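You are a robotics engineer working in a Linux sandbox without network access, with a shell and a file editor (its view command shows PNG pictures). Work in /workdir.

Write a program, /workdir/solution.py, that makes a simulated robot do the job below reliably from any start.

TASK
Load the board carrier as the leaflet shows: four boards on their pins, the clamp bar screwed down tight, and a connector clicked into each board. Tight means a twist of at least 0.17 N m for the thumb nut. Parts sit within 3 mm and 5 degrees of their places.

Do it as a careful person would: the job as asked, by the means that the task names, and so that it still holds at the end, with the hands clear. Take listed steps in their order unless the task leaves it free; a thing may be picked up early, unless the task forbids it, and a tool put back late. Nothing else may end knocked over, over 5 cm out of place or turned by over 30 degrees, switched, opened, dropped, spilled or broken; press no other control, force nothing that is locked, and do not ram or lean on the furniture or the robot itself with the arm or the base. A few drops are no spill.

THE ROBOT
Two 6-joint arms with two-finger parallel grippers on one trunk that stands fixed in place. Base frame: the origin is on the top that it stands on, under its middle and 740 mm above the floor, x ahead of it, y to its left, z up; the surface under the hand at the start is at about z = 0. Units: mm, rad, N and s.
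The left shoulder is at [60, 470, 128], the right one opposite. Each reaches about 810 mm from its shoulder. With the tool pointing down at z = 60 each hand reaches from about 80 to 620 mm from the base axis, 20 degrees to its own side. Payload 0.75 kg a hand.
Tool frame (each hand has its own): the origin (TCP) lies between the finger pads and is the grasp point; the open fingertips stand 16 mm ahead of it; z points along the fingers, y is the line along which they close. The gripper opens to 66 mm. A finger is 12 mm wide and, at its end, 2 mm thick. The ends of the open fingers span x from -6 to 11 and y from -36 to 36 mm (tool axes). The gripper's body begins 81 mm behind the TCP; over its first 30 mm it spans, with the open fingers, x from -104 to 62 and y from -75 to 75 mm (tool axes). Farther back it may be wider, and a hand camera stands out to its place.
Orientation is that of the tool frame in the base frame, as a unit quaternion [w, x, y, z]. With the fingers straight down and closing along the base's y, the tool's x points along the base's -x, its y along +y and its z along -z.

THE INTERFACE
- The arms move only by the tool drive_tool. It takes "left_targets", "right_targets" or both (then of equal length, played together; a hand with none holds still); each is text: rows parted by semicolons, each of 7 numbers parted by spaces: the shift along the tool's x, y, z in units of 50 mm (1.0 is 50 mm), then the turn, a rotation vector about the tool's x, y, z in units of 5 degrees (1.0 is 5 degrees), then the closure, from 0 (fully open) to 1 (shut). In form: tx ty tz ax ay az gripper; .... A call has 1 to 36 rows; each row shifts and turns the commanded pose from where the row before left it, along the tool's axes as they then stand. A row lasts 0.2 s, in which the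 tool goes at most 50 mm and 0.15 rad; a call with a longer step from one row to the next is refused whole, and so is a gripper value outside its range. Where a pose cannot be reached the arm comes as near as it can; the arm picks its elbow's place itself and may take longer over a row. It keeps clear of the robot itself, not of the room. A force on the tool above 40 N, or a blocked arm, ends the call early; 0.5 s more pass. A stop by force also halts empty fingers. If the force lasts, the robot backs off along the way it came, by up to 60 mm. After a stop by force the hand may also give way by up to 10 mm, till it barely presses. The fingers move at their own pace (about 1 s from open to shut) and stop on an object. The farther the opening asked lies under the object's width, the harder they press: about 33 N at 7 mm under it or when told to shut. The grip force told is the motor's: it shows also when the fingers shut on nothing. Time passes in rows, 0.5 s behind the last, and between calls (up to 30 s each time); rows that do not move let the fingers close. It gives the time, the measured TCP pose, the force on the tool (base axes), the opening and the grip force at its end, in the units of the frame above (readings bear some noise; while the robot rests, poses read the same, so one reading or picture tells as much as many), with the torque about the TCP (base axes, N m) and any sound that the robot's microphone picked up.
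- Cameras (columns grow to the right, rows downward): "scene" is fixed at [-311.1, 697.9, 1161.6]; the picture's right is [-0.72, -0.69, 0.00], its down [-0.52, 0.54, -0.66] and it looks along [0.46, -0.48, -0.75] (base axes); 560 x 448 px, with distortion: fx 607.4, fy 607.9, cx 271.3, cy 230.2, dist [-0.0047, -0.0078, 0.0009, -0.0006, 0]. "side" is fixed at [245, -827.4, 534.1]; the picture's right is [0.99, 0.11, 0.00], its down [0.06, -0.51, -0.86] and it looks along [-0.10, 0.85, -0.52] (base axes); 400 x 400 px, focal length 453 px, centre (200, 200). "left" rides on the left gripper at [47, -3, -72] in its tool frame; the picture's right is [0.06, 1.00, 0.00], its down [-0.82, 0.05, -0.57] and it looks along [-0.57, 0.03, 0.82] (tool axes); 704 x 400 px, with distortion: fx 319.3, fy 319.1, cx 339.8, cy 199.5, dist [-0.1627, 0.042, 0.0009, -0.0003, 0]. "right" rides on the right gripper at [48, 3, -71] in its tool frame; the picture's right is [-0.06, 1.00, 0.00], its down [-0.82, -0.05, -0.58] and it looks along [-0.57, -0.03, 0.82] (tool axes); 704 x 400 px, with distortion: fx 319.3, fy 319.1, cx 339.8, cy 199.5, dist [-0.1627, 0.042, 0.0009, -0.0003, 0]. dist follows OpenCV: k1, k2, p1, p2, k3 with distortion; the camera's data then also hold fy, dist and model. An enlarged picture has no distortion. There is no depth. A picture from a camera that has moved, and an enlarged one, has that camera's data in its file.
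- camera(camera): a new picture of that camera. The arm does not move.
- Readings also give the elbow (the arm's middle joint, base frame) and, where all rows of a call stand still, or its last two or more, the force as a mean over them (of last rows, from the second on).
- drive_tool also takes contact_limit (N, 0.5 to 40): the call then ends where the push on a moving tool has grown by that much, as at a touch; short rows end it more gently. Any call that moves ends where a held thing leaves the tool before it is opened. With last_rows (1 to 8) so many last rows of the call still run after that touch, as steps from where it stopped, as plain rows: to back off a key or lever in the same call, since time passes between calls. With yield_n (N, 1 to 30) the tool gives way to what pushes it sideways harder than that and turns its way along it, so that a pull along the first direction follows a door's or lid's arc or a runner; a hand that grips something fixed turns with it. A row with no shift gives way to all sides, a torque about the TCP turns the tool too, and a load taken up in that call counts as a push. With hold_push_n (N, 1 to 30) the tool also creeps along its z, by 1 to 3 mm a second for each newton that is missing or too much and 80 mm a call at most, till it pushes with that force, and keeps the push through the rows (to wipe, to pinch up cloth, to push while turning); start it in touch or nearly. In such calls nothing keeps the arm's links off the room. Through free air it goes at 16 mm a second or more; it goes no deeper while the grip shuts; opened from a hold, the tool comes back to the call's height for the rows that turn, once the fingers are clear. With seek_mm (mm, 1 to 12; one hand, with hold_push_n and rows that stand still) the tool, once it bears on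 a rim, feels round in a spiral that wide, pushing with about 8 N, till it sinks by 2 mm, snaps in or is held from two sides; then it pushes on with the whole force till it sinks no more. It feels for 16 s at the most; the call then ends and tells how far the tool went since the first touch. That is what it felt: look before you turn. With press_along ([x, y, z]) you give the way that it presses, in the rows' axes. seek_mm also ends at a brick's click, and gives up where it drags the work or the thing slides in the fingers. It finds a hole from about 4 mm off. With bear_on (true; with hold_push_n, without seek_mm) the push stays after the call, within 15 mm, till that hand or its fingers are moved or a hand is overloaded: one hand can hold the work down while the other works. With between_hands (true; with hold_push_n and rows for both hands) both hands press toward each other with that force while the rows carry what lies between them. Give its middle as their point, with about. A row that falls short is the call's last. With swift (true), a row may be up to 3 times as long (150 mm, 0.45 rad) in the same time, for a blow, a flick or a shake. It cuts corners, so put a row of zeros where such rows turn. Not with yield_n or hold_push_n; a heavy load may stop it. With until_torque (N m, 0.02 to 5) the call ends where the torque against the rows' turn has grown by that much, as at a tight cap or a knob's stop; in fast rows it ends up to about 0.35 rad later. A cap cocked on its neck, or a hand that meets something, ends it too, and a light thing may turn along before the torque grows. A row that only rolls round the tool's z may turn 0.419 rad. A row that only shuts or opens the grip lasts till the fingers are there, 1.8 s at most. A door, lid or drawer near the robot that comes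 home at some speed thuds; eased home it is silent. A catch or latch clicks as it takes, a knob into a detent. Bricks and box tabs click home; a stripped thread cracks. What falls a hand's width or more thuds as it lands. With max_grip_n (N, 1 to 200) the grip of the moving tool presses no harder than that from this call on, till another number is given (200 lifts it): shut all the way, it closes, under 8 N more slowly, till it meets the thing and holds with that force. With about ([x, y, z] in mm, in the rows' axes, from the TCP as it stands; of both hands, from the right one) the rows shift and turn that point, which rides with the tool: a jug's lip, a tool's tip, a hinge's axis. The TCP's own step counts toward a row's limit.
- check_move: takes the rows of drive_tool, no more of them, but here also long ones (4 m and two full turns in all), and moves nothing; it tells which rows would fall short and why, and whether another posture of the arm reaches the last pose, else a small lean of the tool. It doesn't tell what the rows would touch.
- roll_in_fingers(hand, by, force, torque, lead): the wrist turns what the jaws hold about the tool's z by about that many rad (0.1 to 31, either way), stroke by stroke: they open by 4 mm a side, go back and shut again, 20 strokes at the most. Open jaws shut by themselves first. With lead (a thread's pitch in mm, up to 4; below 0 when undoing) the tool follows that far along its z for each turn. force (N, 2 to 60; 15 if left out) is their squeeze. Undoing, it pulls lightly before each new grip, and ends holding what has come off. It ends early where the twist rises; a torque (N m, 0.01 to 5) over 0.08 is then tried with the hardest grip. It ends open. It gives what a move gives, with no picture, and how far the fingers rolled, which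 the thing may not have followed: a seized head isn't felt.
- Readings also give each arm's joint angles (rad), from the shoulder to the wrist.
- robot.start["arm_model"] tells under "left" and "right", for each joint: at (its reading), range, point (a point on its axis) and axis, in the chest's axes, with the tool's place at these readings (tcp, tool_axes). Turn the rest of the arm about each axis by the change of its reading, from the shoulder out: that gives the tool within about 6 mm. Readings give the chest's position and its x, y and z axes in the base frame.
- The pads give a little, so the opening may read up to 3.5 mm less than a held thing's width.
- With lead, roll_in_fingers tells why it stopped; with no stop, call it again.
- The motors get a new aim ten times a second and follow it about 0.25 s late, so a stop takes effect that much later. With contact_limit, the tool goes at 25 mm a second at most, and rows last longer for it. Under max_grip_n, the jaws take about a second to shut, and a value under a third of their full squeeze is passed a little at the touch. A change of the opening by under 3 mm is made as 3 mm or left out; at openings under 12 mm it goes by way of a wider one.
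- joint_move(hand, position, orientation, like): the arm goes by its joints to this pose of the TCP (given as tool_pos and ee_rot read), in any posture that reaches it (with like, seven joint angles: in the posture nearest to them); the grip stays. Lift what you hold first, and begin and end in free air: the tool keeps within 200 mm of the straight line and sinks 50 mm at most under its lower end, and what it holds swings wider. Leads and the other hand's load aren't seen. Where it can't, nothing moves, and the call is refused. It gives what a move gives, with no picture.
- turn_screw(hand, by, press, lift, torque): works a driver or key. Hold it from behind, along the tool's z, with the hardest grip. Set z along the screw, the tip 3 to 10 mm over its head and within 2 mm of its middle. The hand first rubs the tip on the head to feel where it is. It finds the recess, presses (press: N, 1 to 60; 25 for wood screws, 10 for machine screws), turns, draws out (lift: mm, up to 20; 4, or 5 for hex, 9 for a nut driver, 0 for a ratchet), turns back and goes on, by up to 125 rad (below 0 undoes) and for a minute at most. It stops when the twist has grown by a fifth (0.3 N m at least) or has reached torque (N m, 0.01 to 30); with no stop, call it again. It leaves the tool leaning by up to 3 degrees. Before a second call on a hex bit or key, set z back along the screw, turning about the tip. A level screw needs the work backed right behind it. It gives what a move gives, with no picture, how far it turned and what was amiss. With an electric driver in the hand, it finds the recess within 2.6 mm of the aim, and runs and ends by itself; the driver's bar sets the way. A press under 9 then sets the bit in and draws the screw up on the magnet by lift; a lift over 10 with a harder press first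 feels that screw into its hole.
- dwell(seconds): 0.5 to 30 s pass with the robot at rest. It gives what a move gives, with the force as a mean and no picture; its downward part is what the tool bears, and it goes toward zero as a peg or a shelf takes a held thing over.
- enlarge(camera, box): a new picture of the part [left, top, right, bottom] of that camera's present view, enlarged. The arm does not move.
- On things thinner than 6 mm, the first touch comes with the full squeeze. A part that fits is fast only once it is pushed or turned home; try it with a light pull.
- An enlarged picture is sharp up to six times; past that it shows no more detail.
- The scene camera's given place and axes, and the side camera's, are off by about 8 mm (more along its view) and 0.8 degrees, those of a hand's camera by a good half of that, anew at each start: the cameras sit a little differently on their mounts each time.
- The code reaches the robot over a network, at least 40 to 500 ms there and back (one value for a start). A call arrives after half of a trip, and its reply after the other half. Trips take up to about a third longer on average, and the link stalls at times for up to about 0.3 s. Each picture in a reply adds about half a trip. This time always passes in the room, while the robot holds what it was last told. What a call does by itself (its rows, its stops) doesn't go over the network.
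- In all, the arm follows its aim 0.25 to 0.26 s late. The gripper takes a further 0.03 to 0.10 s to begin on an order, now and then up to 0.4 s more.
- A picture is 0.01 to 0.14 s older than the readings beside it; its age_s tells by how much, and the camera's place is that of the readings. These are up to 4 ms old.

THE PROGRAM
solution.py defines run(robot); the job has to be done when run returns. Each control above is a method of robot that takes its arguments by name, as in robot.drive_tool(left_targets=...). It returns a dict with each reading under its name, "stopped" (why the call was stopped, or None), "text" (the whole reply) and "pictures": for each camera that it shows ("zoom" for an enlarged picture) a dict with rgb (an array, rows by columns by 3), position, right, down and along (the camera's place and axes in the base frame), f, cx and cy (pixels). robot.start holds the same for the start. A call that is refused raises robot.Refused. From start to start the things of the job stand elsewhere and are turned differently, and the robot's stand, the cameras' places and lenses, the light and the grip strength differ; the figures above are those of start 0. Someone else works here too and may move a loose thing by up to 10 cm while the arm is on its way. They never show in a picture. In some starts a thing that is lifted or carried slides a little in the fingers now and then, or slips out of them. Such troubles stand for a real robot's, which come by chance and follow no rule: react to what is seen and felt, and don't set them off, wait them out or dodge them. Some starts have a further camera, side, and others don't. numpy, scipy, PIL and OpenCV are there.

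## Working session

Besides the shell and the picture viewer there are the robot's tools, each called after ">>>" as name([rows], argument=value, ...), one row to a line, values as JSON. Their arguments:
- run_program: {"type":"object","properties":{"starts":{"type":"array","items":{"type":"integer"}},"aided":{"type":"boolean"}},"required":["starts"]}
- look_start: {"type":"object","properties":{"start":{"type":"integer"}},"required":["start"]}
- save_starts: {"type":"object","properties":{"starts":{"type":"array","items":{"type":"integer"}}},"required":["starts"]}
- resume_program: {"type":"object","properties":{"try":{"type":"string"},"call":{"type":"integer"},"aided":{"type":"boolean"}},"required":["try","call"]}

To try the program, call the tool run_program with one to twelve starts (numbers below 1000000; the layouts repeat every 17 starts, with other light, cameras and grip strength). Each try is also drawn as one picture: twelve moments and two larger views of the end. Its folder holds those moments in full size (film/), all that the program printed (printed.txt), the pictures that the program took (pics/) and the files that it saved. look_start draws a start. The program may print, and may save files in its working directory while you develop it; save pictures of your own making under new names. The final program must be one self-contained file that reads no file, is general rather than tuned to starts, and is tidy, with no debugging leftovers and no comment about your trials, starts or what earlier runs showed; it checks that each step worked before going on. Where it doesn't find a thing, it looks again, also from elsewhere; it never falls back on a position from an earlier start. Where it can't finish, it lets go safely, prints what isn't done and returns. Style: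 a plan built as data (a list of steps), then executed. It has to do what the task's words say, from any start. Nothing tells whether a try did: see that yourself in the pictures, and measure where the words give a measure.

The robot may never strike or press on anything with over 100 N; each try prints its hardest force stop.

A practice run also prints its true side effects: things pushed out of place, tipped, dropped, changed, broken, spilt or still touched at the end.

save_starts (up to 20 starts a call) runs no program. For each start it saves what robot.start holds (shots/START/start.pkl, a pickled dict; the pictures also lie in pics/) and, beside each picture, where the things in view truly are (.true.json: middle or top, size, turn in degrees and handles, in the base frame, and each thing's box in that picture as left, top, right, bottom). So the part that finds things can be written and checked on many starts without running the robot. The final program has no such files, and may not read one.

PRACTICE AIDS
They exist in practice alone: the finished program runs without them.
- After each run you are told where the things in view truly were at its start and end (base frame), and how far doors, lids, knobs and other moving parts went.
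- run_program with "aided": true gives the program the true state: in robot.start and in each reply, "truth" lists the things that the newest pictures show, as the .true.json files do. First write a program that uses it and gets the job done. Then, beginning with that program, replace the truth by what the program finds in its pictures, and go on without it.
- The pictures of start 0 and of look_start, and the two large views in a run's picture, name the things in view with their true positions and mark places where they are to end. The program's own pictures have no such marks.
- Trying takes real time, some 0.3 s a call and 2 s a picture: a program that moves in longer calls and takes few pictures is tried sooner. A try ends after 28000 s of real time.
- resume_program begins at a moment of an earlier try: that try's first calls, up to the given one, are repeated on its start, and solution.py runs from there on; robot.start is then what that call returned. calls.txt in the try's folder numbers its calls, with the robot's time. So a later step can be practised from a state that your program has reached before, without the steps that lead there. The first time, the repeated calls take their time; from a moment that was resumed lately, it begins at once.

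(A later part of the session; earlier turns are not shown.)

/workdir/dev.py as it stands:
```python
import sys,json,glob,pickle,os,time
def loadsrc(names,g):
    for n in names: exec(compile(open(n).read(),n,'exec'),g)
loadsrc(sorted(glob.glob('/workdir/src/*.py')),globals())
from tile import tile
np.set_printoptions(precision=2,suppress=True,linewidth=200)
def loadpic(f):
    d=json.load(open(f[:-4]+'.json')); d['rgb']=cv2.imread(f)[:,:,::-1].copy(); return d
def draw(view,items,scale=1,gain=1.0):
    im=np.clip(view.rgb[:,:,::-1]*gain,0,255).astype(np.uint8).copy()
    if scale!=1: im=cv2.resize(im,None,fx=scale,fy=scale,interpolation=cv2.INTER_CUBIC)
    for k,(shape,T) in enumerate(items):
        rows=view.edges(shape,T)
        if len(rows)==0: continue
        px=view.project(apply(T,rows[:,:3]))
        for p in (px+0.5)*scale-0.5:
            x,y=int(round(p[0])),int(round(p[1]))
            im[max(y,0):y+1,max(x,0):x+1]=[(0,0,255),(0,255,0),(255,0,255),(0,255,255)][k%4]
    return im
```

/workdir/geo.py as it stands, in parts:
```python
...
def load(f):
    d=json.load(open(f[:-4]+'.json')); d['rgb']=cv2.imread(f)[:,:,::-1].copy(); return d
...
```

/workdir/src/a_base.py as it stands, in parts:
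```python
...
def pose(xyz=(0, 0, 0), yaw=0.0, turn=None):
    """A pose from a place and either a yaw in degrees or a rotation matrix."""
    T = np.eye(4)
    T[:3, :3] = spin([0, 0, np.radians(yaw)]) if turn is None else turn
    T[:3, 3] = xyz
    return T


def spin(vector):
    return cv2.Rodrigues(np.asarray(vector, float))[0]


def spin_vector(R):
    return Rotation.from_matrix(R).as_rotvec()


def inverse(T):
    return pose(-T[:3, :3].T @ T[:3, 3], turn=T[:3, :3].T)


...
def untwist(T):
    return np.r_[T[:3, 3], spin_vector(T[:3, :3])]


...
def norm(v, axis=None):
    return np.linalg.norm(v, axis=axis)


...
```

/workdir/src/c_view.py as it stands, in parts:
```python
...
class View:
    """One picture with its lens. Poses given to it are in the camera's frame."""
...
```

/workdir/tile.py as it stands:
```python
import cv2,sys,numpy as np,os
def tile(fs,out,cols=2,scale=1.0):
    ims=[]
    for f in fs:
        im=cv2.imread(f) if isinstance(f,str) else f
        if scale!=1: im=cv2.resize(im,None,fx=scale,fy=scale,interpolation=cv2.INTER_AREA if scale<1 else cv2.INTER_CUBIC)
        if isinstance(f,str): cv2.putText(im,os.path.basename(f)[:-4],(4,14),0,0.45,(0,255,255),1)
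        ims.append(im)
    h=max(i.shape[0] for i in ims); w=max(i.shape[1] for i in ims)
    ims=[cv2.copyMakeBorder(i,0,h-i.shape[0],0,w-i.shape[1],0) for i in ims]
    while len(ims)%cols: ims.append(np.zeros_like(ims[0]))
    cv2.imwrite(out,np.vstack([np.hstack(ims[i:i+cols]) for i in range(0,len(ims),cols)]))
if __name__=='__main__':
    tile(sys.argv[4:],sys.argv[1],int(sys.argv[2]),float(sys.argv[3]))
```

```bash
cd /workdir
cat > src/e_kin.py <<'E'

# ---------------------------------------------------------------- kinematics

class Linkage:
    """An arm's six joints, rebuilt at zero angles from the robot's own description."""

    def __init__(self, start, hand):
        model = start["arm_model"][hand]
        used = [j for j, axis in enumerate(model["axis"]) if norm(axis) > 0.5]
        self.used, self.limits = used, np.array(model["range"])[used]
        points, axes, at = (np.array(model[key], float)[used] for key in ("point", "axis", "at"))
        self.sense = np.sign(axes[0, 2])
        self.base = points[1] + [0, 0, start["chest position"][2]]
        upper = spin(-axes[1] * at[1]) @ (points[2] - points[1])
        outward = spin([0, 0, self.sense * at[0]])[:, 0]
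        self.upper = np.array([upper @ outward, 0, upper[2]])
        self.fore = norm(points[4] - points[2])
        self.tool = norm(np.array(model["tcp"]) - points[4])

    def frames(self, q):
        """Places and axes of the joints, and the tool's pose."""
        R, at, points, axes = np.eye(3), self.base, [], []
        roll, pitch = np.array([0, 0, self.sense]), np.array([0, 1.0, 0])
        links = (None, self.upper, [0, 0, self.fore], None, None, [0, 0, self.tool])
        for angle, axis, link in zip(q, (roll, pitch, pitch, roll, pitch, roll), links):
            points.append(at)
            axes.append(R @ axis)
            R = R @ spin(axis * angle)
            at = at if link is None else at + R @ link
        return np.array(points), np.array(axes), pose(at, turn=R)

    def forward(self, q):
        return self.frames(q)[2]

    def jacobian(self, q, point=None):
        points, axes, T = self.frames(q)
        return np.vstack([np.cross(axes, (T[:3, 3] if point is None else point) - points).T, axes.T])

    def solve(self, T):
        """The elbow-up angles for a tool pose, or None where it is beyond reach."""
        wrist = T[:3, 3] - self.tool * T[:3, 2] - self.base
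        upper, span = norm(self.upper), norm(wrist)
        fold = (span ** 2 - upper ** 2 - self.fore ** 2) / (2 * upper * self.fore)
        if abs(fold) > 1:
            return None
        fold, crook = np.arccos(fold), np.arctan2(self.upper[0], self.upper[2])
        heading = np.arctan2(wrist[1], wrist[0])
        lean = np.arctan2(norm(wrist[:2]), wrist[2]) - np.arctan2(self.fore * np.sin(fold),
                                                                  upper + self.fore * np.cos(fold))
        W = (spin([0, 0, heading]) @ spin([0, lean + fold, 0])).T @ T[:3, :3]
        return np.array([self.sense * heading, lean - crook, fold + crook,
                         self.sense * np.arctan2(W[1, 2], W[0, 2]), np.arccos(np.clip(W[2, 2], -1, 1)),
                         self.sense * np.arctan2(W[2, 1], -W[2, 0])])

E
cat > xarm.py <<'E'
from dev import *
def tool(r,h):
    q=r[h+'_ee_rot']; return pose(r[h+'_tool_pos'],turn=Rotation.from_quat([*q[1:],q[0]]).as_matrix())
def down(p,yaw=0,pitch=0): return pose(p,turn=spin([0,0,np.radians(yaw)])@spin([0,np.radians(pitch),0])@np.diag([-1.,1,-1]))
class XArm:
    def __init__(s,robot,h):
        s.r=robot;s.h=h;s.k=Linkage(robot.start,h);s.g=0.;s.read(robot.start);s.C=s.T.copy()
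        s.X=inverse(s.T)@View(robot.start['pictures'][h]).told
    def read(s,r):
        s.last=r; s.T=tool(r,s.h); qr=np.array(r[s.h+'_joint angles'])[s.k.used]; s.qr=qr
        J=s.k.jacobian(qr)[:3]; e=s.T[:3,3]-s.k.forward(qr)[:3,3]
        s.q=qr+np.linalg.solve(J.T@J/0.1**2+np.eye(6)/0.0003**2,J.T@e/0.1**2); s.F=np.array(r[s.h+'_wrist_force']); s.M=np.array(r[s.h+'_wrist_torque'])
    def send(s,Ts,**kw):
        for i in range(0,len(Ts),36):
            rows=[]
            for T in Ts[i:i+36]:
                d=untwist(inverse(s.C)@T); rows.append(' '.join('%.6f'%v for v in [*d[:3]/50,*np.degrees(d[3:])/5,s.g])); s.C=T
            r=s.r.drive_tool(**{s.h+'_targets':'; '.join(rows)},**kw); s.read(r)
            if r['stopped']: print('STOP',r['stopped']); s.C=s.T.copy(); return r
        return r
    def move(s,T,step=35,hold=0,**kw):
        rv=spin_vector(s.C[:3,:3].T@T[:3,:3]); d=T[:3,3]-s.C[:3,3]
        n=max(1,int(np.ceil(max(norm(d)/step,norm(rv)/0.14))))
        Ts=[pose(s.C[:3,3]+d*k/n,turn=s.C[:3,:3]@spin(rv*k/n)) for k in range(1,n+1)]
        assert all(s.ok(t) for t in Ts),'unreachable'
        return s.send(Ts+[T]*hold,**kw)
    def ok(s,T):
        q=s.k.solve(T); return q is not None and q[2]>0.45 and np.all(q>s.k.limits[:,0]+.03) and np.all(q<s.k.limits[:,1]-.03)
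    def jq(s,qs,**kw): return s.send([s.k.forward(q) for q in qs],**kw)
    @property
    def qc(s): return s.k.solve(s.C)
E
python3 - <<'E'
from xarm import *
for i in (0,5,9):
  s=pickle.load(open(f'shots/{i}/start.pkl','rb'))
  for h in ('left','right'):
    k=Linkage(s,h); q=np.array(s['arm_model'][h]['at'])[k.used]; print(k.base,k.upper,k.fore,k.tool,untwist(inverse(k.forward(q))@tool(s,h)),np.abs(k.solve(k.forward(q+.3))-q-.3).max(), untwist(inverse(k.forward(q))@View(s['pictures'][h]).told).round(4).tolist())
E
cat > solution.py <<'E'
import sys; sys.path.insert(0,'/workdir')
from xarm import *
def run(robot):
    L=XArm(robot,'left'); R=XArm(robot,'right'); log=[]
    L.move(down([280,380,200]))
    R.move(down([280,-80,110]))
    def rec(tag): log.append(dict(tag=tag,qc=R.qc,q=R.q,qr=R.qr,T=R.T,F=R.F,M=R.M,t=R.last['t']))
    r=robot.joint_move(hand='right',position=[280,-80,100],orientation=[0,0,1,0]); print(r['text'][:200]); R.read(r); R.C=down([280,-80,100]); rec('jm')
    for i in range(4): R.jq([R.qc]); rec('rest')
    for j,rng in ((4,14),(3,14),(5,12),(0,10),(2,18),(1,30)):
        for d,n in ((1,rng),(-1,2*rng),(1,rng)):
            for i in range(n):
                q=R.qc; q[j]+=d*0.001; R.jq([q]); rec('ramp%d'%j)
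    pickle.dump(log,open('log.pkl','wb'))
E
```

```text
[ 60.  470.  128.2] [ 59.56   0.   300.03] 299.9580804045792 199.82104493771422 [-0.    0.2   0.16 -0.   -0.   -0.  ] 3.885780586188048e-16 [47.0889, -2.7328, -72.4404, -0.4901, -0.4603, 1.4583]
[  60.  -470.   128.2] [ 59.55   0.   300.01] 300.03201495840403 199.72007911073936 [-0.2   0.29  0.14 -0.   -0.    0.  ] 1.6653345369377348e-16 [47.858, 3.5489, -71.5873, -0.4688, -0.497, 1.575]
[ 60. 470. 128.] [ 59.61   0.   300.02] 300.0147996349514 199.72468550482185 [ 0.1   0.23  0.05  0.   -0.    0.  ] 4.996003610813204e-16 [47.3902, -3.1223, -72.7316, -0.4921, -0.4619, 1.4602]
[  60. -470.  128.] [ 59.51   0.   300.04] 300.06440975230635 199.72428495303217 [-0.01  0.05 -0.03 -0.   -0.    0.  ] 1.6653345369377348e-16 [46.9955, 3.7042, -71.8367, -0.4703, -0.4984, 1.5767]
[ 60.  470.  128.1] [ 59.53   0.   300.02] 299.9952832962545 199.71604842876297 [-0.17 -0.01 -0.03  0.   -0.   -0.  ] 1.6653345369377348e-16 [47.0689, -3.133, -72.4356, -0.4907, -0.4612, 1.46]
[  60.  -470.   128.1] [ 59.61   0.   300.04] 300.0030833174886 199.71364500203788 [-0.12  0.13  0.05 -0.   -0.   -0.  ] 1.6653345369377348e-16 [47.9066, 3.6619, -71.6889, -0.4692, -0.498, 1.5764]
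```

>>> run_program(starts=[10], aided=true)

```text
start 10: the program ran to its end; ended at 329 s after 399 calls; force stops 0; side effects: none; picture: runs/008_start10/film.png
truly, at the start (base frame, mm): board carrier middle [281.0, -25.0, 31.0], turned -90.0 degrees; sensor board middle [261.0, 307.0, 17.0], turned -73.0 degrees; sensor board middle [280.0, 235.0, 17.0], turned -78.0 degrees; sensor board middle [342.0, 328.0, 17.0], turned -76.0 degrees; sensor board middle [361.0, 257.0, 17.0], turned -72.0 degrees; clamp bar middle [414.0, -37.0, 17.0], turned -85.0 degrees; sensor connector middle [99.0, -246.0, 19.0], turned -57.0 degrees; sensor connector middle [213.0, -271.0, 19.0], turned -85.0 degrees; sensor connector middle [452.0, -277.0, 19.0], turned 127.0 degrees; sensor connector middle [345.0, -236.0, 19.0], turned -53.0 degrees; thumb nut middle [173.0, -99.0, 7.0], turned -60.0 degrees; thumb nut middle [149.0, -166.0, 7.0], turned 158.0 degrees; bar rest middle [414.0, -37.0, 6.0], turned -85.0 degrees; carrier leaflet middle [571.0, 8.0, 133.0], turned -88.0 degrees; board rest middle [311.0, 282.0, 6.0], turned -75.0 degrees
truly, at the end (base frame, mm): board carrier middle [281.0, -25.0, 31.0], turned -90.0 degrees; sensor board middle [261.0, 307.0, 17.0], turned -73.0 degrees; sensor board middle [280.0, 235.0, 17.0], turned -78.0 degrees; sensor board middle [342.0, 328.0, 17.0], turned -76.0 degrees; sensor board middle [361.0, 257.0, 17.0], turned -72.0 degrees; clamp bar middle [414.0, -37.0, 17.0], turned -85.0 degrees; sensor connector middle [99.0, -246.0, 19.0], turned -57.0 degrees; sensor connector middle [213.0, -271.0, 19.0], turned -85.0 degrees; sensor connector middle [452.0, -277.0, 19.0], turned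 127.0 degrees; sensor connector middle [345.0, -236.0, 19.0], turned -53.0 degrees; thumb nut middle [173.0, -99.0, 7.0], turned -60.0 degrees; thumb nut middle [149.0, -166.0, 7.0], turned 158.0 degrees; bar rest middle [414.0, -37.0, 6.0], turned -85.0 degrees; red scrap tray middle [315.0, 460.0, 15.0], turned -90.0 degrees; board rest middle [311.0, 282.0, 6.0], turned -75.0 degrees; carrier leaflet middle [571.0, 8.0, 133.0], turned -88.0 degrees
t: 5.3
left_tool_pos: [278.7, 380.0, 199.0]
left_ee_rot: [-0.001, -0.001, 1.0, -0.005]
left_wrist_force: [3.9, -1.6, 2.0]
left_wrist_torque: [0.04, 0.12, 0.01]
left_opening: 66.0
left_finger_force: 0.
```

```bash
cd /workdir; cat > plot.py <<'E'
import cv2,numpy as np
def plot(series,w=520,h=300,title='',dots=True):
    im=np.full((h,w,3),255,np.uint8); X=np.concatenate([np.array(s[0],float) for s in series]); Y=np.concatenate([np.array(s[1],float) for s in series])
    x0,x1,y0,y1=X.min(),X.max()+1e-9,Y.min(),Y.max()+1e-9
    f=lambda x,y:(int(40+(x-x0)/(x1-x0)*(w-50)),int(h-20-(y-y0)/(y1-y0)*(h-40)))
    def ticks(a,b):
        s=10**np.floor(np.log10((b-a)/4)); s*=[m for m in (1,2,5,10) if (b-a)/(s*m)<=9][0]; return np.arange(np.ceil(a/s)*s,b,s)
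    for t in ticks(y0,y1): cv2.line(im,f(x0,t),f(x1,t),(225,225,225)); cv2.putText(im,'%g'%round(t,6),(1,f(0,t)[1]+4),0,.35,(0,0,0))
    for t in ticks(x0,x1): cv2.line(im,f(t,y0),f(t,y1),(225,225,225)); cv2.putText(im,'%g'%round(t,6),(f(t,0)[0]-8,h-5),0,.35,(0,0,0))
    for s,c in zip(series,[(0,0,220),(0,150,0),(220,0,0),(0,150,200),(200,0,200),(100,100,100)]*3):
        P=[f(x,y) for x,y in zip(*s[:2])]
        if len(s)<3:
            for a,b in zip(P,P[1:]): cv2.line(im,a,b,c)
        if dots:
            for p in P: cv2.circle(im,p,2,c,-1)
    cv2.putText(im,title,(45,13),0,.45,(0,0,0)); return im
E
python3 - <<'E'
from dev import *
from plot import plot
log=pickle.load(open('runs/008_start10/log.pkl','rb')); ims=[]
for e in log[:5]: print(e['tag'],(e['qc']-e['q'])*1000,e['T'][:3,3],e['F'],e['M'])
for j in range(6):
    es=[e for e in log if e['tag']=='ramp%d'%j]; q0=es[0]['q'][j]
    ims.append(plot([([(e['qc'][j]-q0)*1000 for e in es],[(e['q'][j]-q0)*1000 for e in es])],title='joint %d  q vs cmd (mrad)'%(j+1)))
    x=np.array([(e['qc']-e['q'])[j] for e in es]); print(j,[np.polyfit(x,[np.r_[e['F'],e['M']][k] for e in es],1)[0].round(1) for k in range(6)], 'others moved',np.ptp([e['q'] for e in es],axis=0)*1000)
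tile(ims,'v/a.png',3)
s=pickle.load(open('shots/10/start.pkl','rb')); k=Linkage(s,'right'); J=k.jacobian(log[0]['q']); J[:3]/=1000; print(np.linalg.inv(J))
E
```

```text
jm [-1.53 -2.67 -2.32 -1.88 -1.8   1.19] [278.6 -80.5  98.1] [0.5 0.7 2.6] [-0.13  0.04  0.04]
rest [-1.52 -2.44 -4.28 -1.87  0.12  1.19] [278.5 -80.7  97.7] [0.3 0.3 1.7] [-0.16  0.04  0.02]
rest [-1.47 -2.74 -4.23 -1.85  0.29  1.19] [278.6 -80.6  97.5] [-0.2  1.4  1.5] [-0.14  0.02  0.02]
rest [-1.47 -2.98 -4.33 -1.85  0.34  1.19] [278.6 -80.6  97.3] [-0.5  0.6  2. ] [-0.16  0.04  0.01]
rest [-1.41 -3.2  -4.51 -1.83  0.31  1.19] [278.6 -80.7  97.1] [-0.4  0.5  1.4] [-0.12  0.   -0.01]
0 [np.float64(50.1), np.float64(13.9), np.float64(25.0), np.float64(-3.6), np.float64(1.2), np.float64(0.4)] others moved [13.84  0.84  1.93  4.49  2.36  3.  ]
1 [np.float64(-112.0), np.float64(-193.1), np.float64(78.9), np.float64(-1.6), np.float64(-0.1), np.float64(0.1)] others moved [ 0.92 43.73 13.65  6.05 19.3   3.  ]
2 [np.float64(314.2), np.float64(478.8), np.float64(234.3), np.float64(-19.9), np.float64(12.6), np.float64(-0.5)] others moved [ 4.46  2.11 35.79  5.31 13.05  3.  ]
3 [np.float64(50.0), np.float64(73.3), np.float64(24.6), np.float64(1.8), np.float64(-3.8), np.float64(2.2)] others moved [ 1.75  0.81  3.51 19.28  3.63  7.  ]
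4 [np.float64(86.8), np.float64(189.1), np.float64(44.0), np.float64(7.4), np.float64(-5.2), np.float64(-0.1)] others moved [ 1.82  7.65  4.9   5.03 18.2   4.  ]
5 [np.float64(34.9), np.float64(22.5), np.float64(32.0), np.float64(-5.8), np.float64(-1.5), np.float64(0.4)] others moved [ 0.6   1.8   3.63  5.07  8.58 15.  ]
[[-1.95  1.09  0.   -0.22 -0.39  0.  ]
 [ 1.58  2.81 -1.01 -0.56  0.32  0.  ]
 [-2.47 -4.4  -1.91  0.88 -0.49 -0.  ]
 [-0.01  0.01 -0.    0.51  0.91 -0.01]
 [ 0.9   1.58  2.92 -1.19  0.67  0.  ]
 [-1.94  1.09  0.01 -0.37 -0.66 -0.99]]
```

View /workdir/v/a.png

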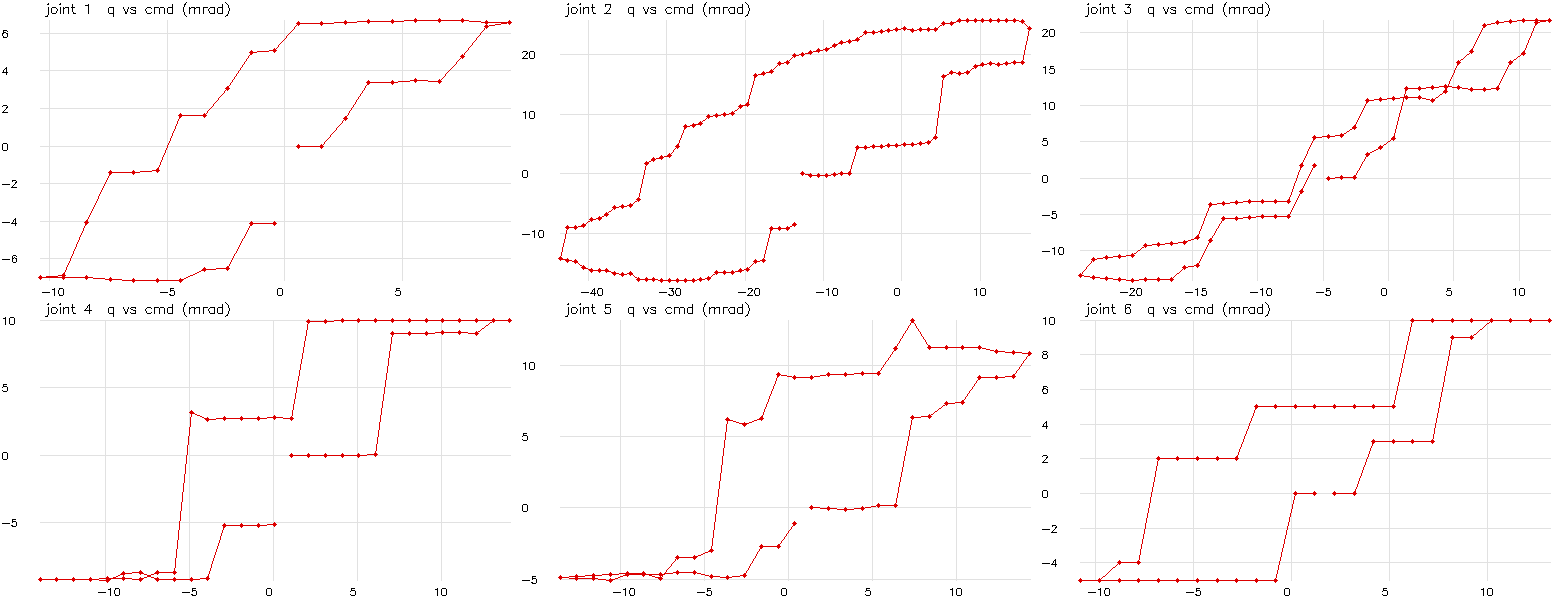

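```bash
cd /workdir; python3 - <<'E'
from dev import *
from plot import plot
log=pickle.load(open('runs/008_start10/log.pkl','rb')); ims=[]
t=[e['t'] for e in log]; q0=log[0]['qc']
for j in range(6):
    ims.append(plot([(t,[(e['qc'][j]-q0[j])*1000 for e in log]),(t,[(e['q'][j]-q0[j])*1000 for e in log])],w=800,h=230,title='joint %d cmd red, q green'%(j+1),dots=False))
ims.append(plot([(t,[e['F'][k] for e in log]) for k in range(3)],w=800,h=230,title='F',dots=False))
ims.append(plot([(t,[e['M'][k] for e in log]) for k in range(3)],w=800,h=230,title='M',dots=False))
tile(ims,'v/a.png',2)
E
```

```text
(no output)
```

View /workdir/v/a.png

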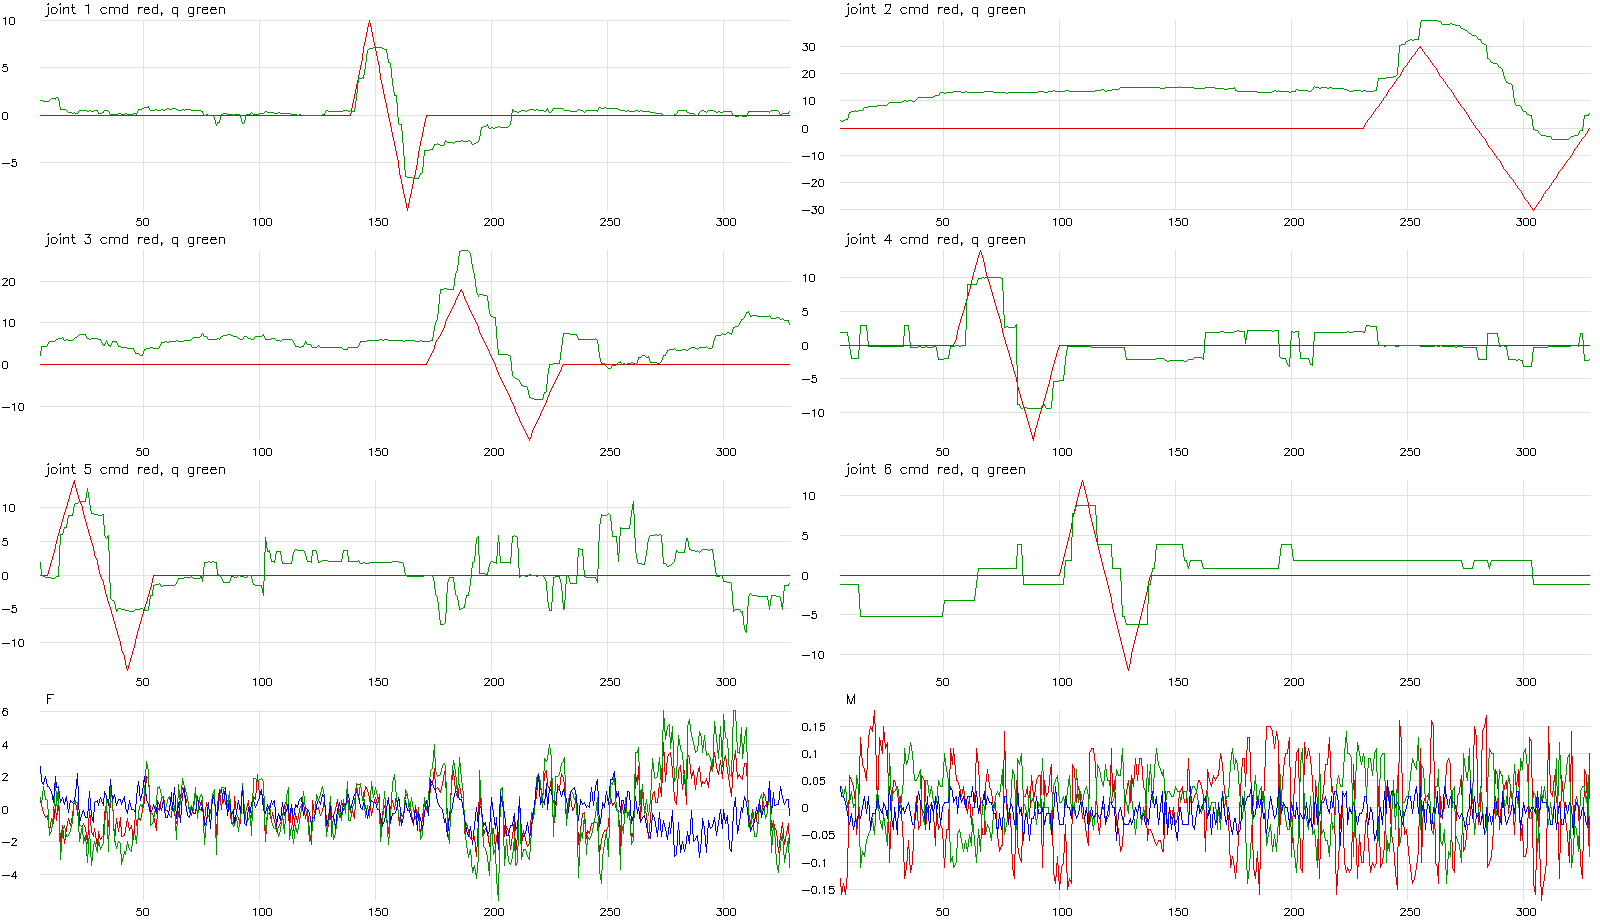

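```bash
cd /workdir; cat > solution.py <<'E'
import sys; sys.path.insert(0,'/workdir')
from xarm import *
def run(robot):
    L=XArm(robot,'left'); R=XArm(robot,'right'); log=[]
    L.move(down([280,380,200]))
    T0=down([280,-80,110]); R.move(T0)
    def rec(tag): log.append(dict(tag=tag,qc=R.qc,q=R.q,qr=R.qr,T=R.T,C=R.C,F=R.F,M=R.M,t=R.last['t']))
    for i in range(12): R.read(robot.dwell(seconds=0.8)); rec('dwell')
    for i in range(12): R.send([R.C]); rec('zero')
    for i in range(12): R.send([pose([0,0,0.01])@R.C]); rec('tiny')
    for i in range(12): R.send([R.C@pose(turn=spin([0,0,1e-5]))]); rec('tinyrot')
    for name,step,kw in (('fast',15,{}),('mid',4,{}),('slow',1.5,{}),('lim',4,dict(contact_limit=20))):
        for i in range(10):
            R.move(pose([0,0,15])@T0); R.move(T0,step=step,**kw); rec(name)
    for rep in range(2):
        R.move(pose([0,0,15])@T0); R.move(T0)
        for i in range(20): R.move(pose([0,0,-1])@R.C); rec('creep')
    pickle.dump(log,open('log.pkl','wb'))
E
```

```text
(no output)
```

>>> run_program(starts=[10,3], aided=true)

```text
start 10: the program ran to its end; ended at 182 s after 174 calls; force stops 0; side effects: none; picture: runs/009_start10/film.png
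truly, at the start (base frame, mm): board carrier middle [281.0, -25.0, 31.0], turned -90.0 degrees; sensor board middle [261.0, 307.0, 17.0], turned -73.0 degrees; sensor board middle [280.0, 235.0, 17.0], turned -78.0 degrees; sensor board middle [342.0, 328.0, 17.0], turned -76.0 degrees; sensor board middle [361.0, 257.0, 17.0], turned -72.0 degrees; clamp bar middle [414.0, -37.0, 17.0], turned -85.0 degrees; sensor connector middle [99.0, -246.0, 19.0], turned -57.0 degrees; sensor connector middle [213.0, -271.0, 19.0], turned -85.0 degrees; sensor connector middle [452.0, -277.0, 19.0], turned 127.0 degrees; sensor connector middle [345.0, -236.0, 19.0], turned -53.0 degrees; thumb nut middle [173.0, -99.0, 7.0], turned -60.0 degrees; thumb nut middle [149.0, -166.0, 7.0], turned 158.0 degrees; bar rest middle [414.0, -37.0, 6.0], turned -85.0 degrees; carrier leaflet middle [571.0, 8.0, 133.0], turned -88.0 degrees; board rest middle [311.0, 282.0, 6.0], turned -75.0 degrees
truly, at the end (base frame, mm): board carrier middle [281.0, -25.0, 31.0], turned -90.0 degrees; sensor board middle [261.0, 307.0, 17.0], turned -73.0 degrees; sensor board middle [280.0, 235.0, 17.0], turned -78.0 degrees; sensor board middle [342.0, 328.0, 17.0], turned -76.0 degrees; sensor board middle [361.0, 257.0, 17.0], turned -72.0 degrees; clamp bar middle [414.0, -37.0, 17.0], turned -85.0 degrees; sensor connector middle [99.0, -246.0, 19.0], turned -57.0 degrees; sensor connector middle [213.0, -271.0, 19.0], turned -85.0 degrees; sensor connector middle [452.0, -277.0, 19.0], turned 127.0 degrees; sensor connector middle [345.0, -236.0, 19.0], turned -53.0 degrees; thumb nut middle [173.0, -99.0, 7.0], turned -60.0 degrees; thumb nut middle [149.0, -166.0, 7.0], turned 158.0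 degrees; bar rest middle [414.0, -37.0, 6.0], turned -85.0 degrees; red scrap tray middle [315.0, 460.0, 15.0], turned -90.0 degrees; board rest middle [311.0, 282.0, 6.0], turned -75.0 degrees; carrier leaflet middle [571.0, 8.0, 133.0], turned -88.0 degrees

start 3: the program ran to its end; ended at 179 s after 174 calls; force stops 0; side effects: none; picture: runs/009_start3/film.png
truly, at the start (base frame, mm): board carrier middle [245.0, -33.0, 31.0], turned 79.0 degrees; sensor board middle [204.0, 278.0, 17.0], turned -66.0 degrees; sensor board middle [231.0, 209.0, 17.0], turned -71.0 degrees; sensor board middle [282.0, 309.0, 17.0], turned -69.0 degrees; sensor board middle [309.0, 240.0, 17.0], turned -65.0 degrees; clamp bar middle [423.0, -2.0, 17.0], turned -90.0 degrees; sensor connector middle [272.0, -241.0, 19.0], turned -125.0 degrees; sensor connector middle [126.0, -260.0, 19.0], turned -7.0 degrees; sensor connector middle [473.0, 7.0, 19.0], turned -138.0 degrees; sensor connector middle [135.0, -305.0, 19.0], turned -62.0 degrees; thumb nut middle [369.0, 37.0, 7.0], turned -28.0 degrees; thumb nut middle [335.0, -285.0, 7.0], turned 60.0 degrees; bar rest middle [423.0, -2.0, 6.0], turned -90.0 degrees; board rest middle [256.0, 259.0, 6.0], turned -68.0 degrees; carrier leaflet middle [609.0, 16.0, 133.0], turned -88.0 degrees; red scrap tray middle [315.0, 460.0, 15.0], turned -90.0 degrees
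truly, at the end (base frame, mm): board carrier middle [245.0, -33.0, 31.0], turned 79.0 degrees; sensor board middle [204.0, 278.0, 17.0], turned -66.0 degrees; sensor board middle [231.0, 209.0, 17.0], turned -71.0 degrees; sensor board middle [282.0, 309.0, 17.0], turned -69.0 degrees; sensor board middle [309.0, 240.0, 17.0], turned -65.0 degrees; clamp bar middle [423.0, -2.0, 17.0], turned -90.0 degrees; sensor connector middle [272.0, -241.0, 19.0], turned -125.0 degrees; sensor connector middle [126.0, -260.0, 19.0], turned -7.0 degrees; sensor connector middle [473.0, 7.0, 19.0], turned -138.0 degrees; sensor connector middle [135.0, -305.0, 19.0], turned -62.0 degrees; thumb nut middle [369.0, 37.0, 7.0], turned -28.0 degrees; thumb nut middle [335.0, -285.0, 7.0], turned 60.0 degrees; bar rest middle [423.0, -2.0, 6.0], turned -90.0 degrees; red scrap tray middle [315.0, 460.0, 15.0], turned -90.0 degrees; board rest middle [256.0, 259.0, 6.0], turned -68.0 degrees; carrier leaflet middle [609.0, 16.0, 133.0], turned -88.0 degrees
```

```bash
cd /workdir; python3 - <<'E'
from dev import *
from plot import plot
ims=[]
for run in ('009_start10','009_start3'):
    log=pickle.load(open(f'runs/{run}/log.pkl','rb')); t=np.arange(len(log))
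    ims.append(plot([(t,[(e['T']-e['C'])[k,3] for e in log]) for k in range(3)],w=800,h=330,title='pos err xyz=rgb; 0 dwell 12 zero 24 tiny 36 rot 48 fast 58 mid 68 slow 78 lim 88 creep'))
    ims.append(plot([(t,[(e['q']-e['qc'])[k]*1000 for e in log]) for k in range(5)],w=800,h=330,title='joint err'))
    for tag in dict.fromkeys(e['tag'] for e in log):
        E=np.array([(e['T']-e['C'])[:3,3] for e in log if e['tag']==tag]); print(run,tag,E.mean(0),E.std(0))
tile(ims,'v/a.png',2)
E
```

```text
009_start10 dwell [-0.22 -0.8   0.78] [0.37 0.48 0.09]
009_start10 zero [ 0.32 -0.02  0.53] [0.04 0.04 0.21]
009_start10 tiny [ 0.38  0.12 -0.03] [0.04 0.04 0.14]
009_start10 tinyrot [ 0.4   0.1  -0.63] [0.   0.   0.09]
009_start10 fast [0.84 0.62 1.55] [0.33 0.64 0.71]
009_start10 mid [1.32 0.9  2.49] [0.26 0.42 0.75]
009_start10 slow [1.46 0.74 1.78] [0.14 0.21 0.33]
009_start10 lim [1.41 0.71 0.76] [0.29 0.52 1.09]
009_start10 creep [1.58 0.73 0.19] [0.18 0.33 1.05]
009_start3 dwell [-0.27 -1.33 -2.54] [0.29 0.4  0.11]
009_start3 zero [ 0.17 -0.68 -2.74] [0.08 0.07 0.1 ]
009_start3 tiny [ 0.41 -0.53 -3.22] [0.1  0.05 0.22]
009_start3 tinyrot [ 0.58 -0.5  -3.65] [0.04 0.   0.07]
009_start3 fast [0.97 0.07 0.2 ] [0.28 0.45 0.75]
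009_start3 mid [1.32 0.11 0.31] [0.28 0.43 0.73]
009_start3 slow [ 1.44 -0.05 -0.03] [0.23 0.26 0.46]
009_start3 lim [ 1.76 -0.1  -0.53] [0.21 0.33 0.81]
009_start3 creep [ 1.72 -0.2  -1.31] [0.24 0.36 1.13]
```

View /workdir/v/a.png

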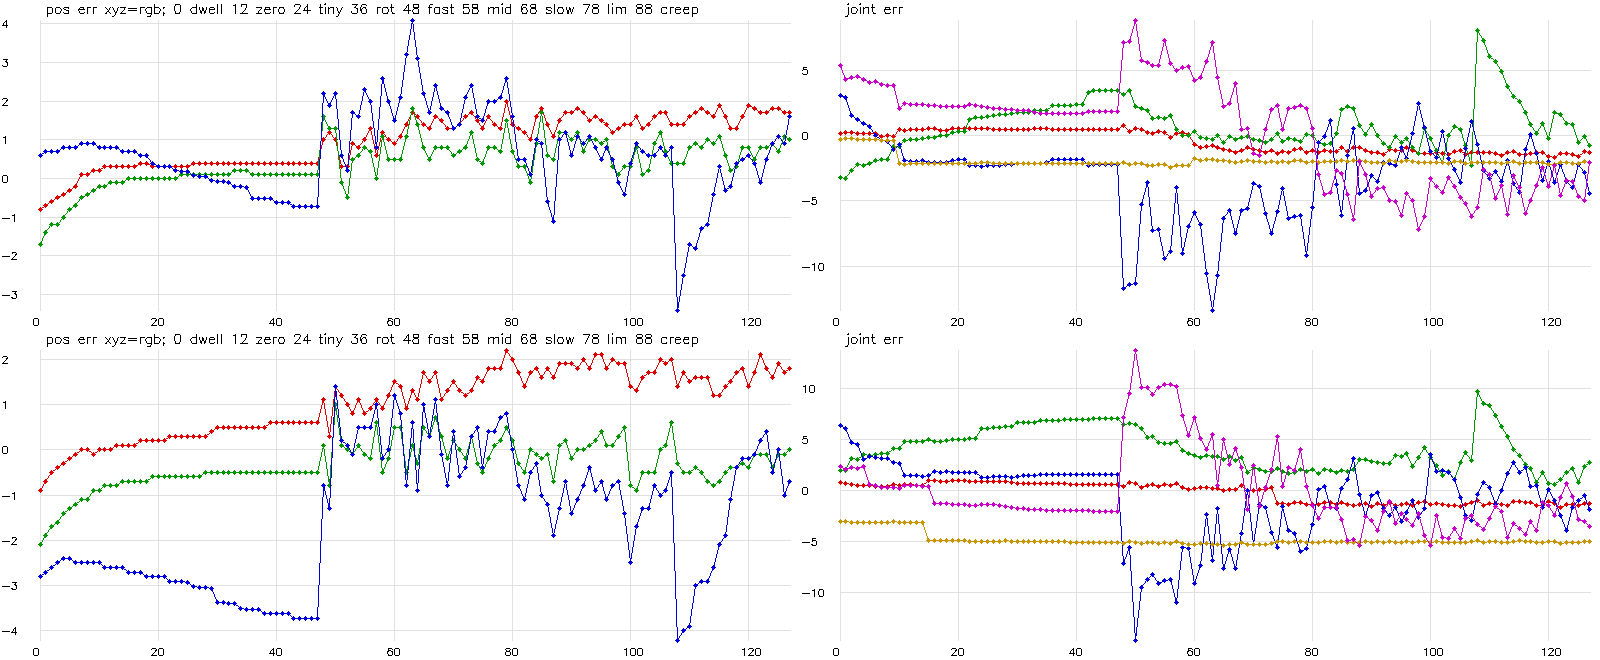

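```bash
cd /workdir; python3 - <<'E'
from dev import *
for run in ('009_start10',):
    log=pickle.load(open(f'runs/{run}/log.pkl','rb'))
    for i,e in enumerate(log):
        if i%4==0 or i in (107,109): print(i,e['tag'],e['t'],(e['T']-e['C'])[:3,3],(spin_vector(e['T'][:3,:3]@e['C'][:3,:3].T)*1000).round(0),((e['q']-e['qc'])*1000).round(0),e['F'],e['M'])
E
```

```text
0 dwell 5.8 [-0.8 -1.7  0.6] [-6.  2.  6.] [ 0. -3.  3. -0.  5. -6.] [-2.1 -3.7  0.5] [-0.08  0.08  0.  ]
4 dwell 11.4 [-0.4 -1.   0.8] [-2.  0.  6.] [ 0. -2.  1. -0.  4. -6.] [-2.2 -3.3 -0.3] [-0.06  0.07  0.  ]
8 dwell 17.0 [ 0.1 -0.4  0.9] [-2.  0.  6.] [-0. -2. -0. -0.  4. -6.] [-0.3 -2.3 -0.1] [-0.05  0.05  0.01]
12 zero 22.1 [ 0.3 -0.1  0.8] [-2. -2.  6.] [ 0. -0. -2. -2.  2. -6.] [-1.3 -1.6  0.6] [ 0.01  0.03 -0.01]
16 zero 25.3 [0.3 0.  0.7] [-2. -2.  6.] [ 1. -0. -2. -2.  2. -6.] [-1.5 -1.5 -0.2] [-0.02  0.05 -0.01]
20 zero 28.7 [0.3 0.  0.3] [-2. -2.  6.] [ 1.  0. -2. -2.  2. -6.] [-0.6 -1.3 -0.1] [0.   0.02 0.01]
24 tiny 31.9 [0.3  0.1  0.19] [-2. -2.  6.] [ 1.  1. -2. -2.  2. -6.] [-0.8 -0.7  0.1] [-0.02  0.05  0.03]
28 tiny 35.2 [0.4  0.1  0.05] [-2. -2.  6.] [ 0.  2. -2. -2.  2. -6.] [-0.4 -0.4  0.3] [0.02 0.02 0.  ]
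32 tiny 38.6 [ 0.4   0.1  -0.09] [-2. -2.  6.] [ 0.  2. -2. -2.  2. -6.] [-0.6 -0.9  1.1] [0.   0.   0.04]
36 tinyrot 41.9 [ 0.4   0.1  -0.52] [-2. -2.  6.] [ 0.  2. -2. -2.  2. -6.] [ 0.  -0.9 -0.2] [-0.05  0.02  0.02]
40 tinyrot 45.1 [ 0.4   0.1  -0.62] [-2. -2.  6.] [ 0.  2. -2. -2.  2. -6.] [-0.3 -0.8  0.1] [0.02 0.   0.03]
44 tinyrot 48.3 [ 0.4   0.1  -0.72] [-2. -2.  6.] [ 0.  3. -2. -2.  2. -6.] [-1.1 -0.5 -0.2] [ 0.03 -0.01  0.  ]
48 fast 52.4 [1.  1.6 2.2] [-0. -4.  6.] [  1.   3. -12.  -2.   7.  -6.] [1.1 2.2 2. ] [-0.12  0.08  0.01]
52 fast 58.9 [ 0.3 -0.5  0.2] [-6. -0.  6.] [ 0.  2. -4. -2.  6. -5.] [1.4 3.3 1.5] [-0.1   0.05  0.01]
56 fast 65.4 [1.3 0.7 2. ] [-0. -4.  6.] [-0.  2. -9. -2.  6. -5.] [1.1 2.4 1.6] [-0.11  0.05  0.03]
60 mid 73.7 [0.9 0.5 1.5] [-0. -4.  4.] [-1.  0. -6. -2.  4. -5.] [-0.3  2.   1.4] [-0.1   0.12  0.  ]
64 mid 82.6 [1.6 1.4 3.1] [ 4. -6.  4.] [ -1.  -0. -11.  -2.   4.  -5.] [-0.3  0.   1.7] [-0.12  0.07 -0.03]
68 slow 92.7 [1.5 0.8 1.8] [ 4. -6.  4.] [-1. -0. -6. -2.  0. -5.] [0.5 0.8 2.3] [-0.16  0.06  0.03]
72 slow 106.4 [1.6 0.8 2.1] [ 4. -6.  4.] [-1. -1. -6. -2.  0. -5.] [1.2 0.9 2.5] [-0.06  0.07 -0.03]
76 slow 120.1 [1.6 0.8 2. ] [ 4. -6.  4.] [-1. -0. -6. -2.  2. -5.] [0.1 0.1 1.4] [-0.12  0.06 -0.01]
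80 lim 130.2 [1.4 0.7 1.6] [ 4. -6.  4.] [-1.  0. -6. -2.  1. -5.] [1.2 1.  1.8] [-0.12  0.07  0.  ]
84 lim 139.1 [1.6 0.9 1. ] [ 6. -6.  4.] [-1.  0. -4. -2. -3. -5.] [0.1 1.1 2.2] [-0.17  0.05  0.01]
88 creep 148.2 [1.5 1.2 1. ] [ 4. -6.  4.] [-1.  1. -4. -2. -2. -5.] [1.1 1.1 3. ] [-0.13  0.08 -0.01]
92 creep 151.5 [1.7 0.7 0.9] [ 6. -6.  4.] [-1. -1. -2. -2. -4. -5.] [0.6 1.4 2.3] [-0.11  0.06  0.02]
96 creep 154.7 [1.4 1.  0.8] [ 6. -6.  4.] [-1. -0. -2. -2. -4. -5.] [0.1 0.3 2.1] [-0.1   0.08 -0.01]
100 creep 158.0 [1.4 0.3 0.4] [ 4. -4.  4.] [-1. -0. -1. -2. -3. -5.] [-0.6 -0.5  2.5] [-0.12  0.07 -0.02]
104 creep 161.2 [1.6 0.9 0.6] [ 6. -6.  4.] [-1.  1. -3. -2. -4. -5.] [0.5 0.5 2. ] [-0.12  0.07 -0.01]
107 creep 163.7 [1.4 0.4 0.8] [ 6. -6.  4.] [-1. -2.  1. -2. -6. -5.] [-0.4  0.5  1.7] [-0.14  0.07  0.02]
108 creep 166.2 [ 1.4  0.4 -3.4] [-2. -2.  4.] [-1.  8. -1. -2. -6. -5.] [0.9 1.6 1.2] [-0.11  0.07  0.01]
109 creep 167.0 [ 1.4  0.4 -2.5] [-4. -2.  4.] [-1.  7. -3. -2. -3. -5.] [-0.2  0.9  1.1] [-0.1   0.04 -0.02]
112 creep 169.4 [ 1.8  0.8 -1.3] [ 2. -4.  4.] [-2.  5. -4. -2. -4. -5.] [0.4 1.1 2.1] [-0.13  0.07 -0.01]
116 creep 172.7 [ 1.6  0.6 -0.3] [ 4. -6.  4.] [-1.  2. -1. -2. -6. -5.] [0.2 0.4 1.6] [-0.13  0.04  0.02]
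120 creep 175.9 [1.9 0.8 0.6] [ 4. -6.  4.] [-2. -0. -2. -2. -4. -5.] [-0.5  0.9  1.8] [-0.1   0.08  0.03]
124 creep 179.1 [1.8 0.9 0.9] [ 4. -6.  4.] [-1.  1. -4. -2. -4. -5.] [0.6 1.4 2. ] [-0.11  0.1   0.  ]
```

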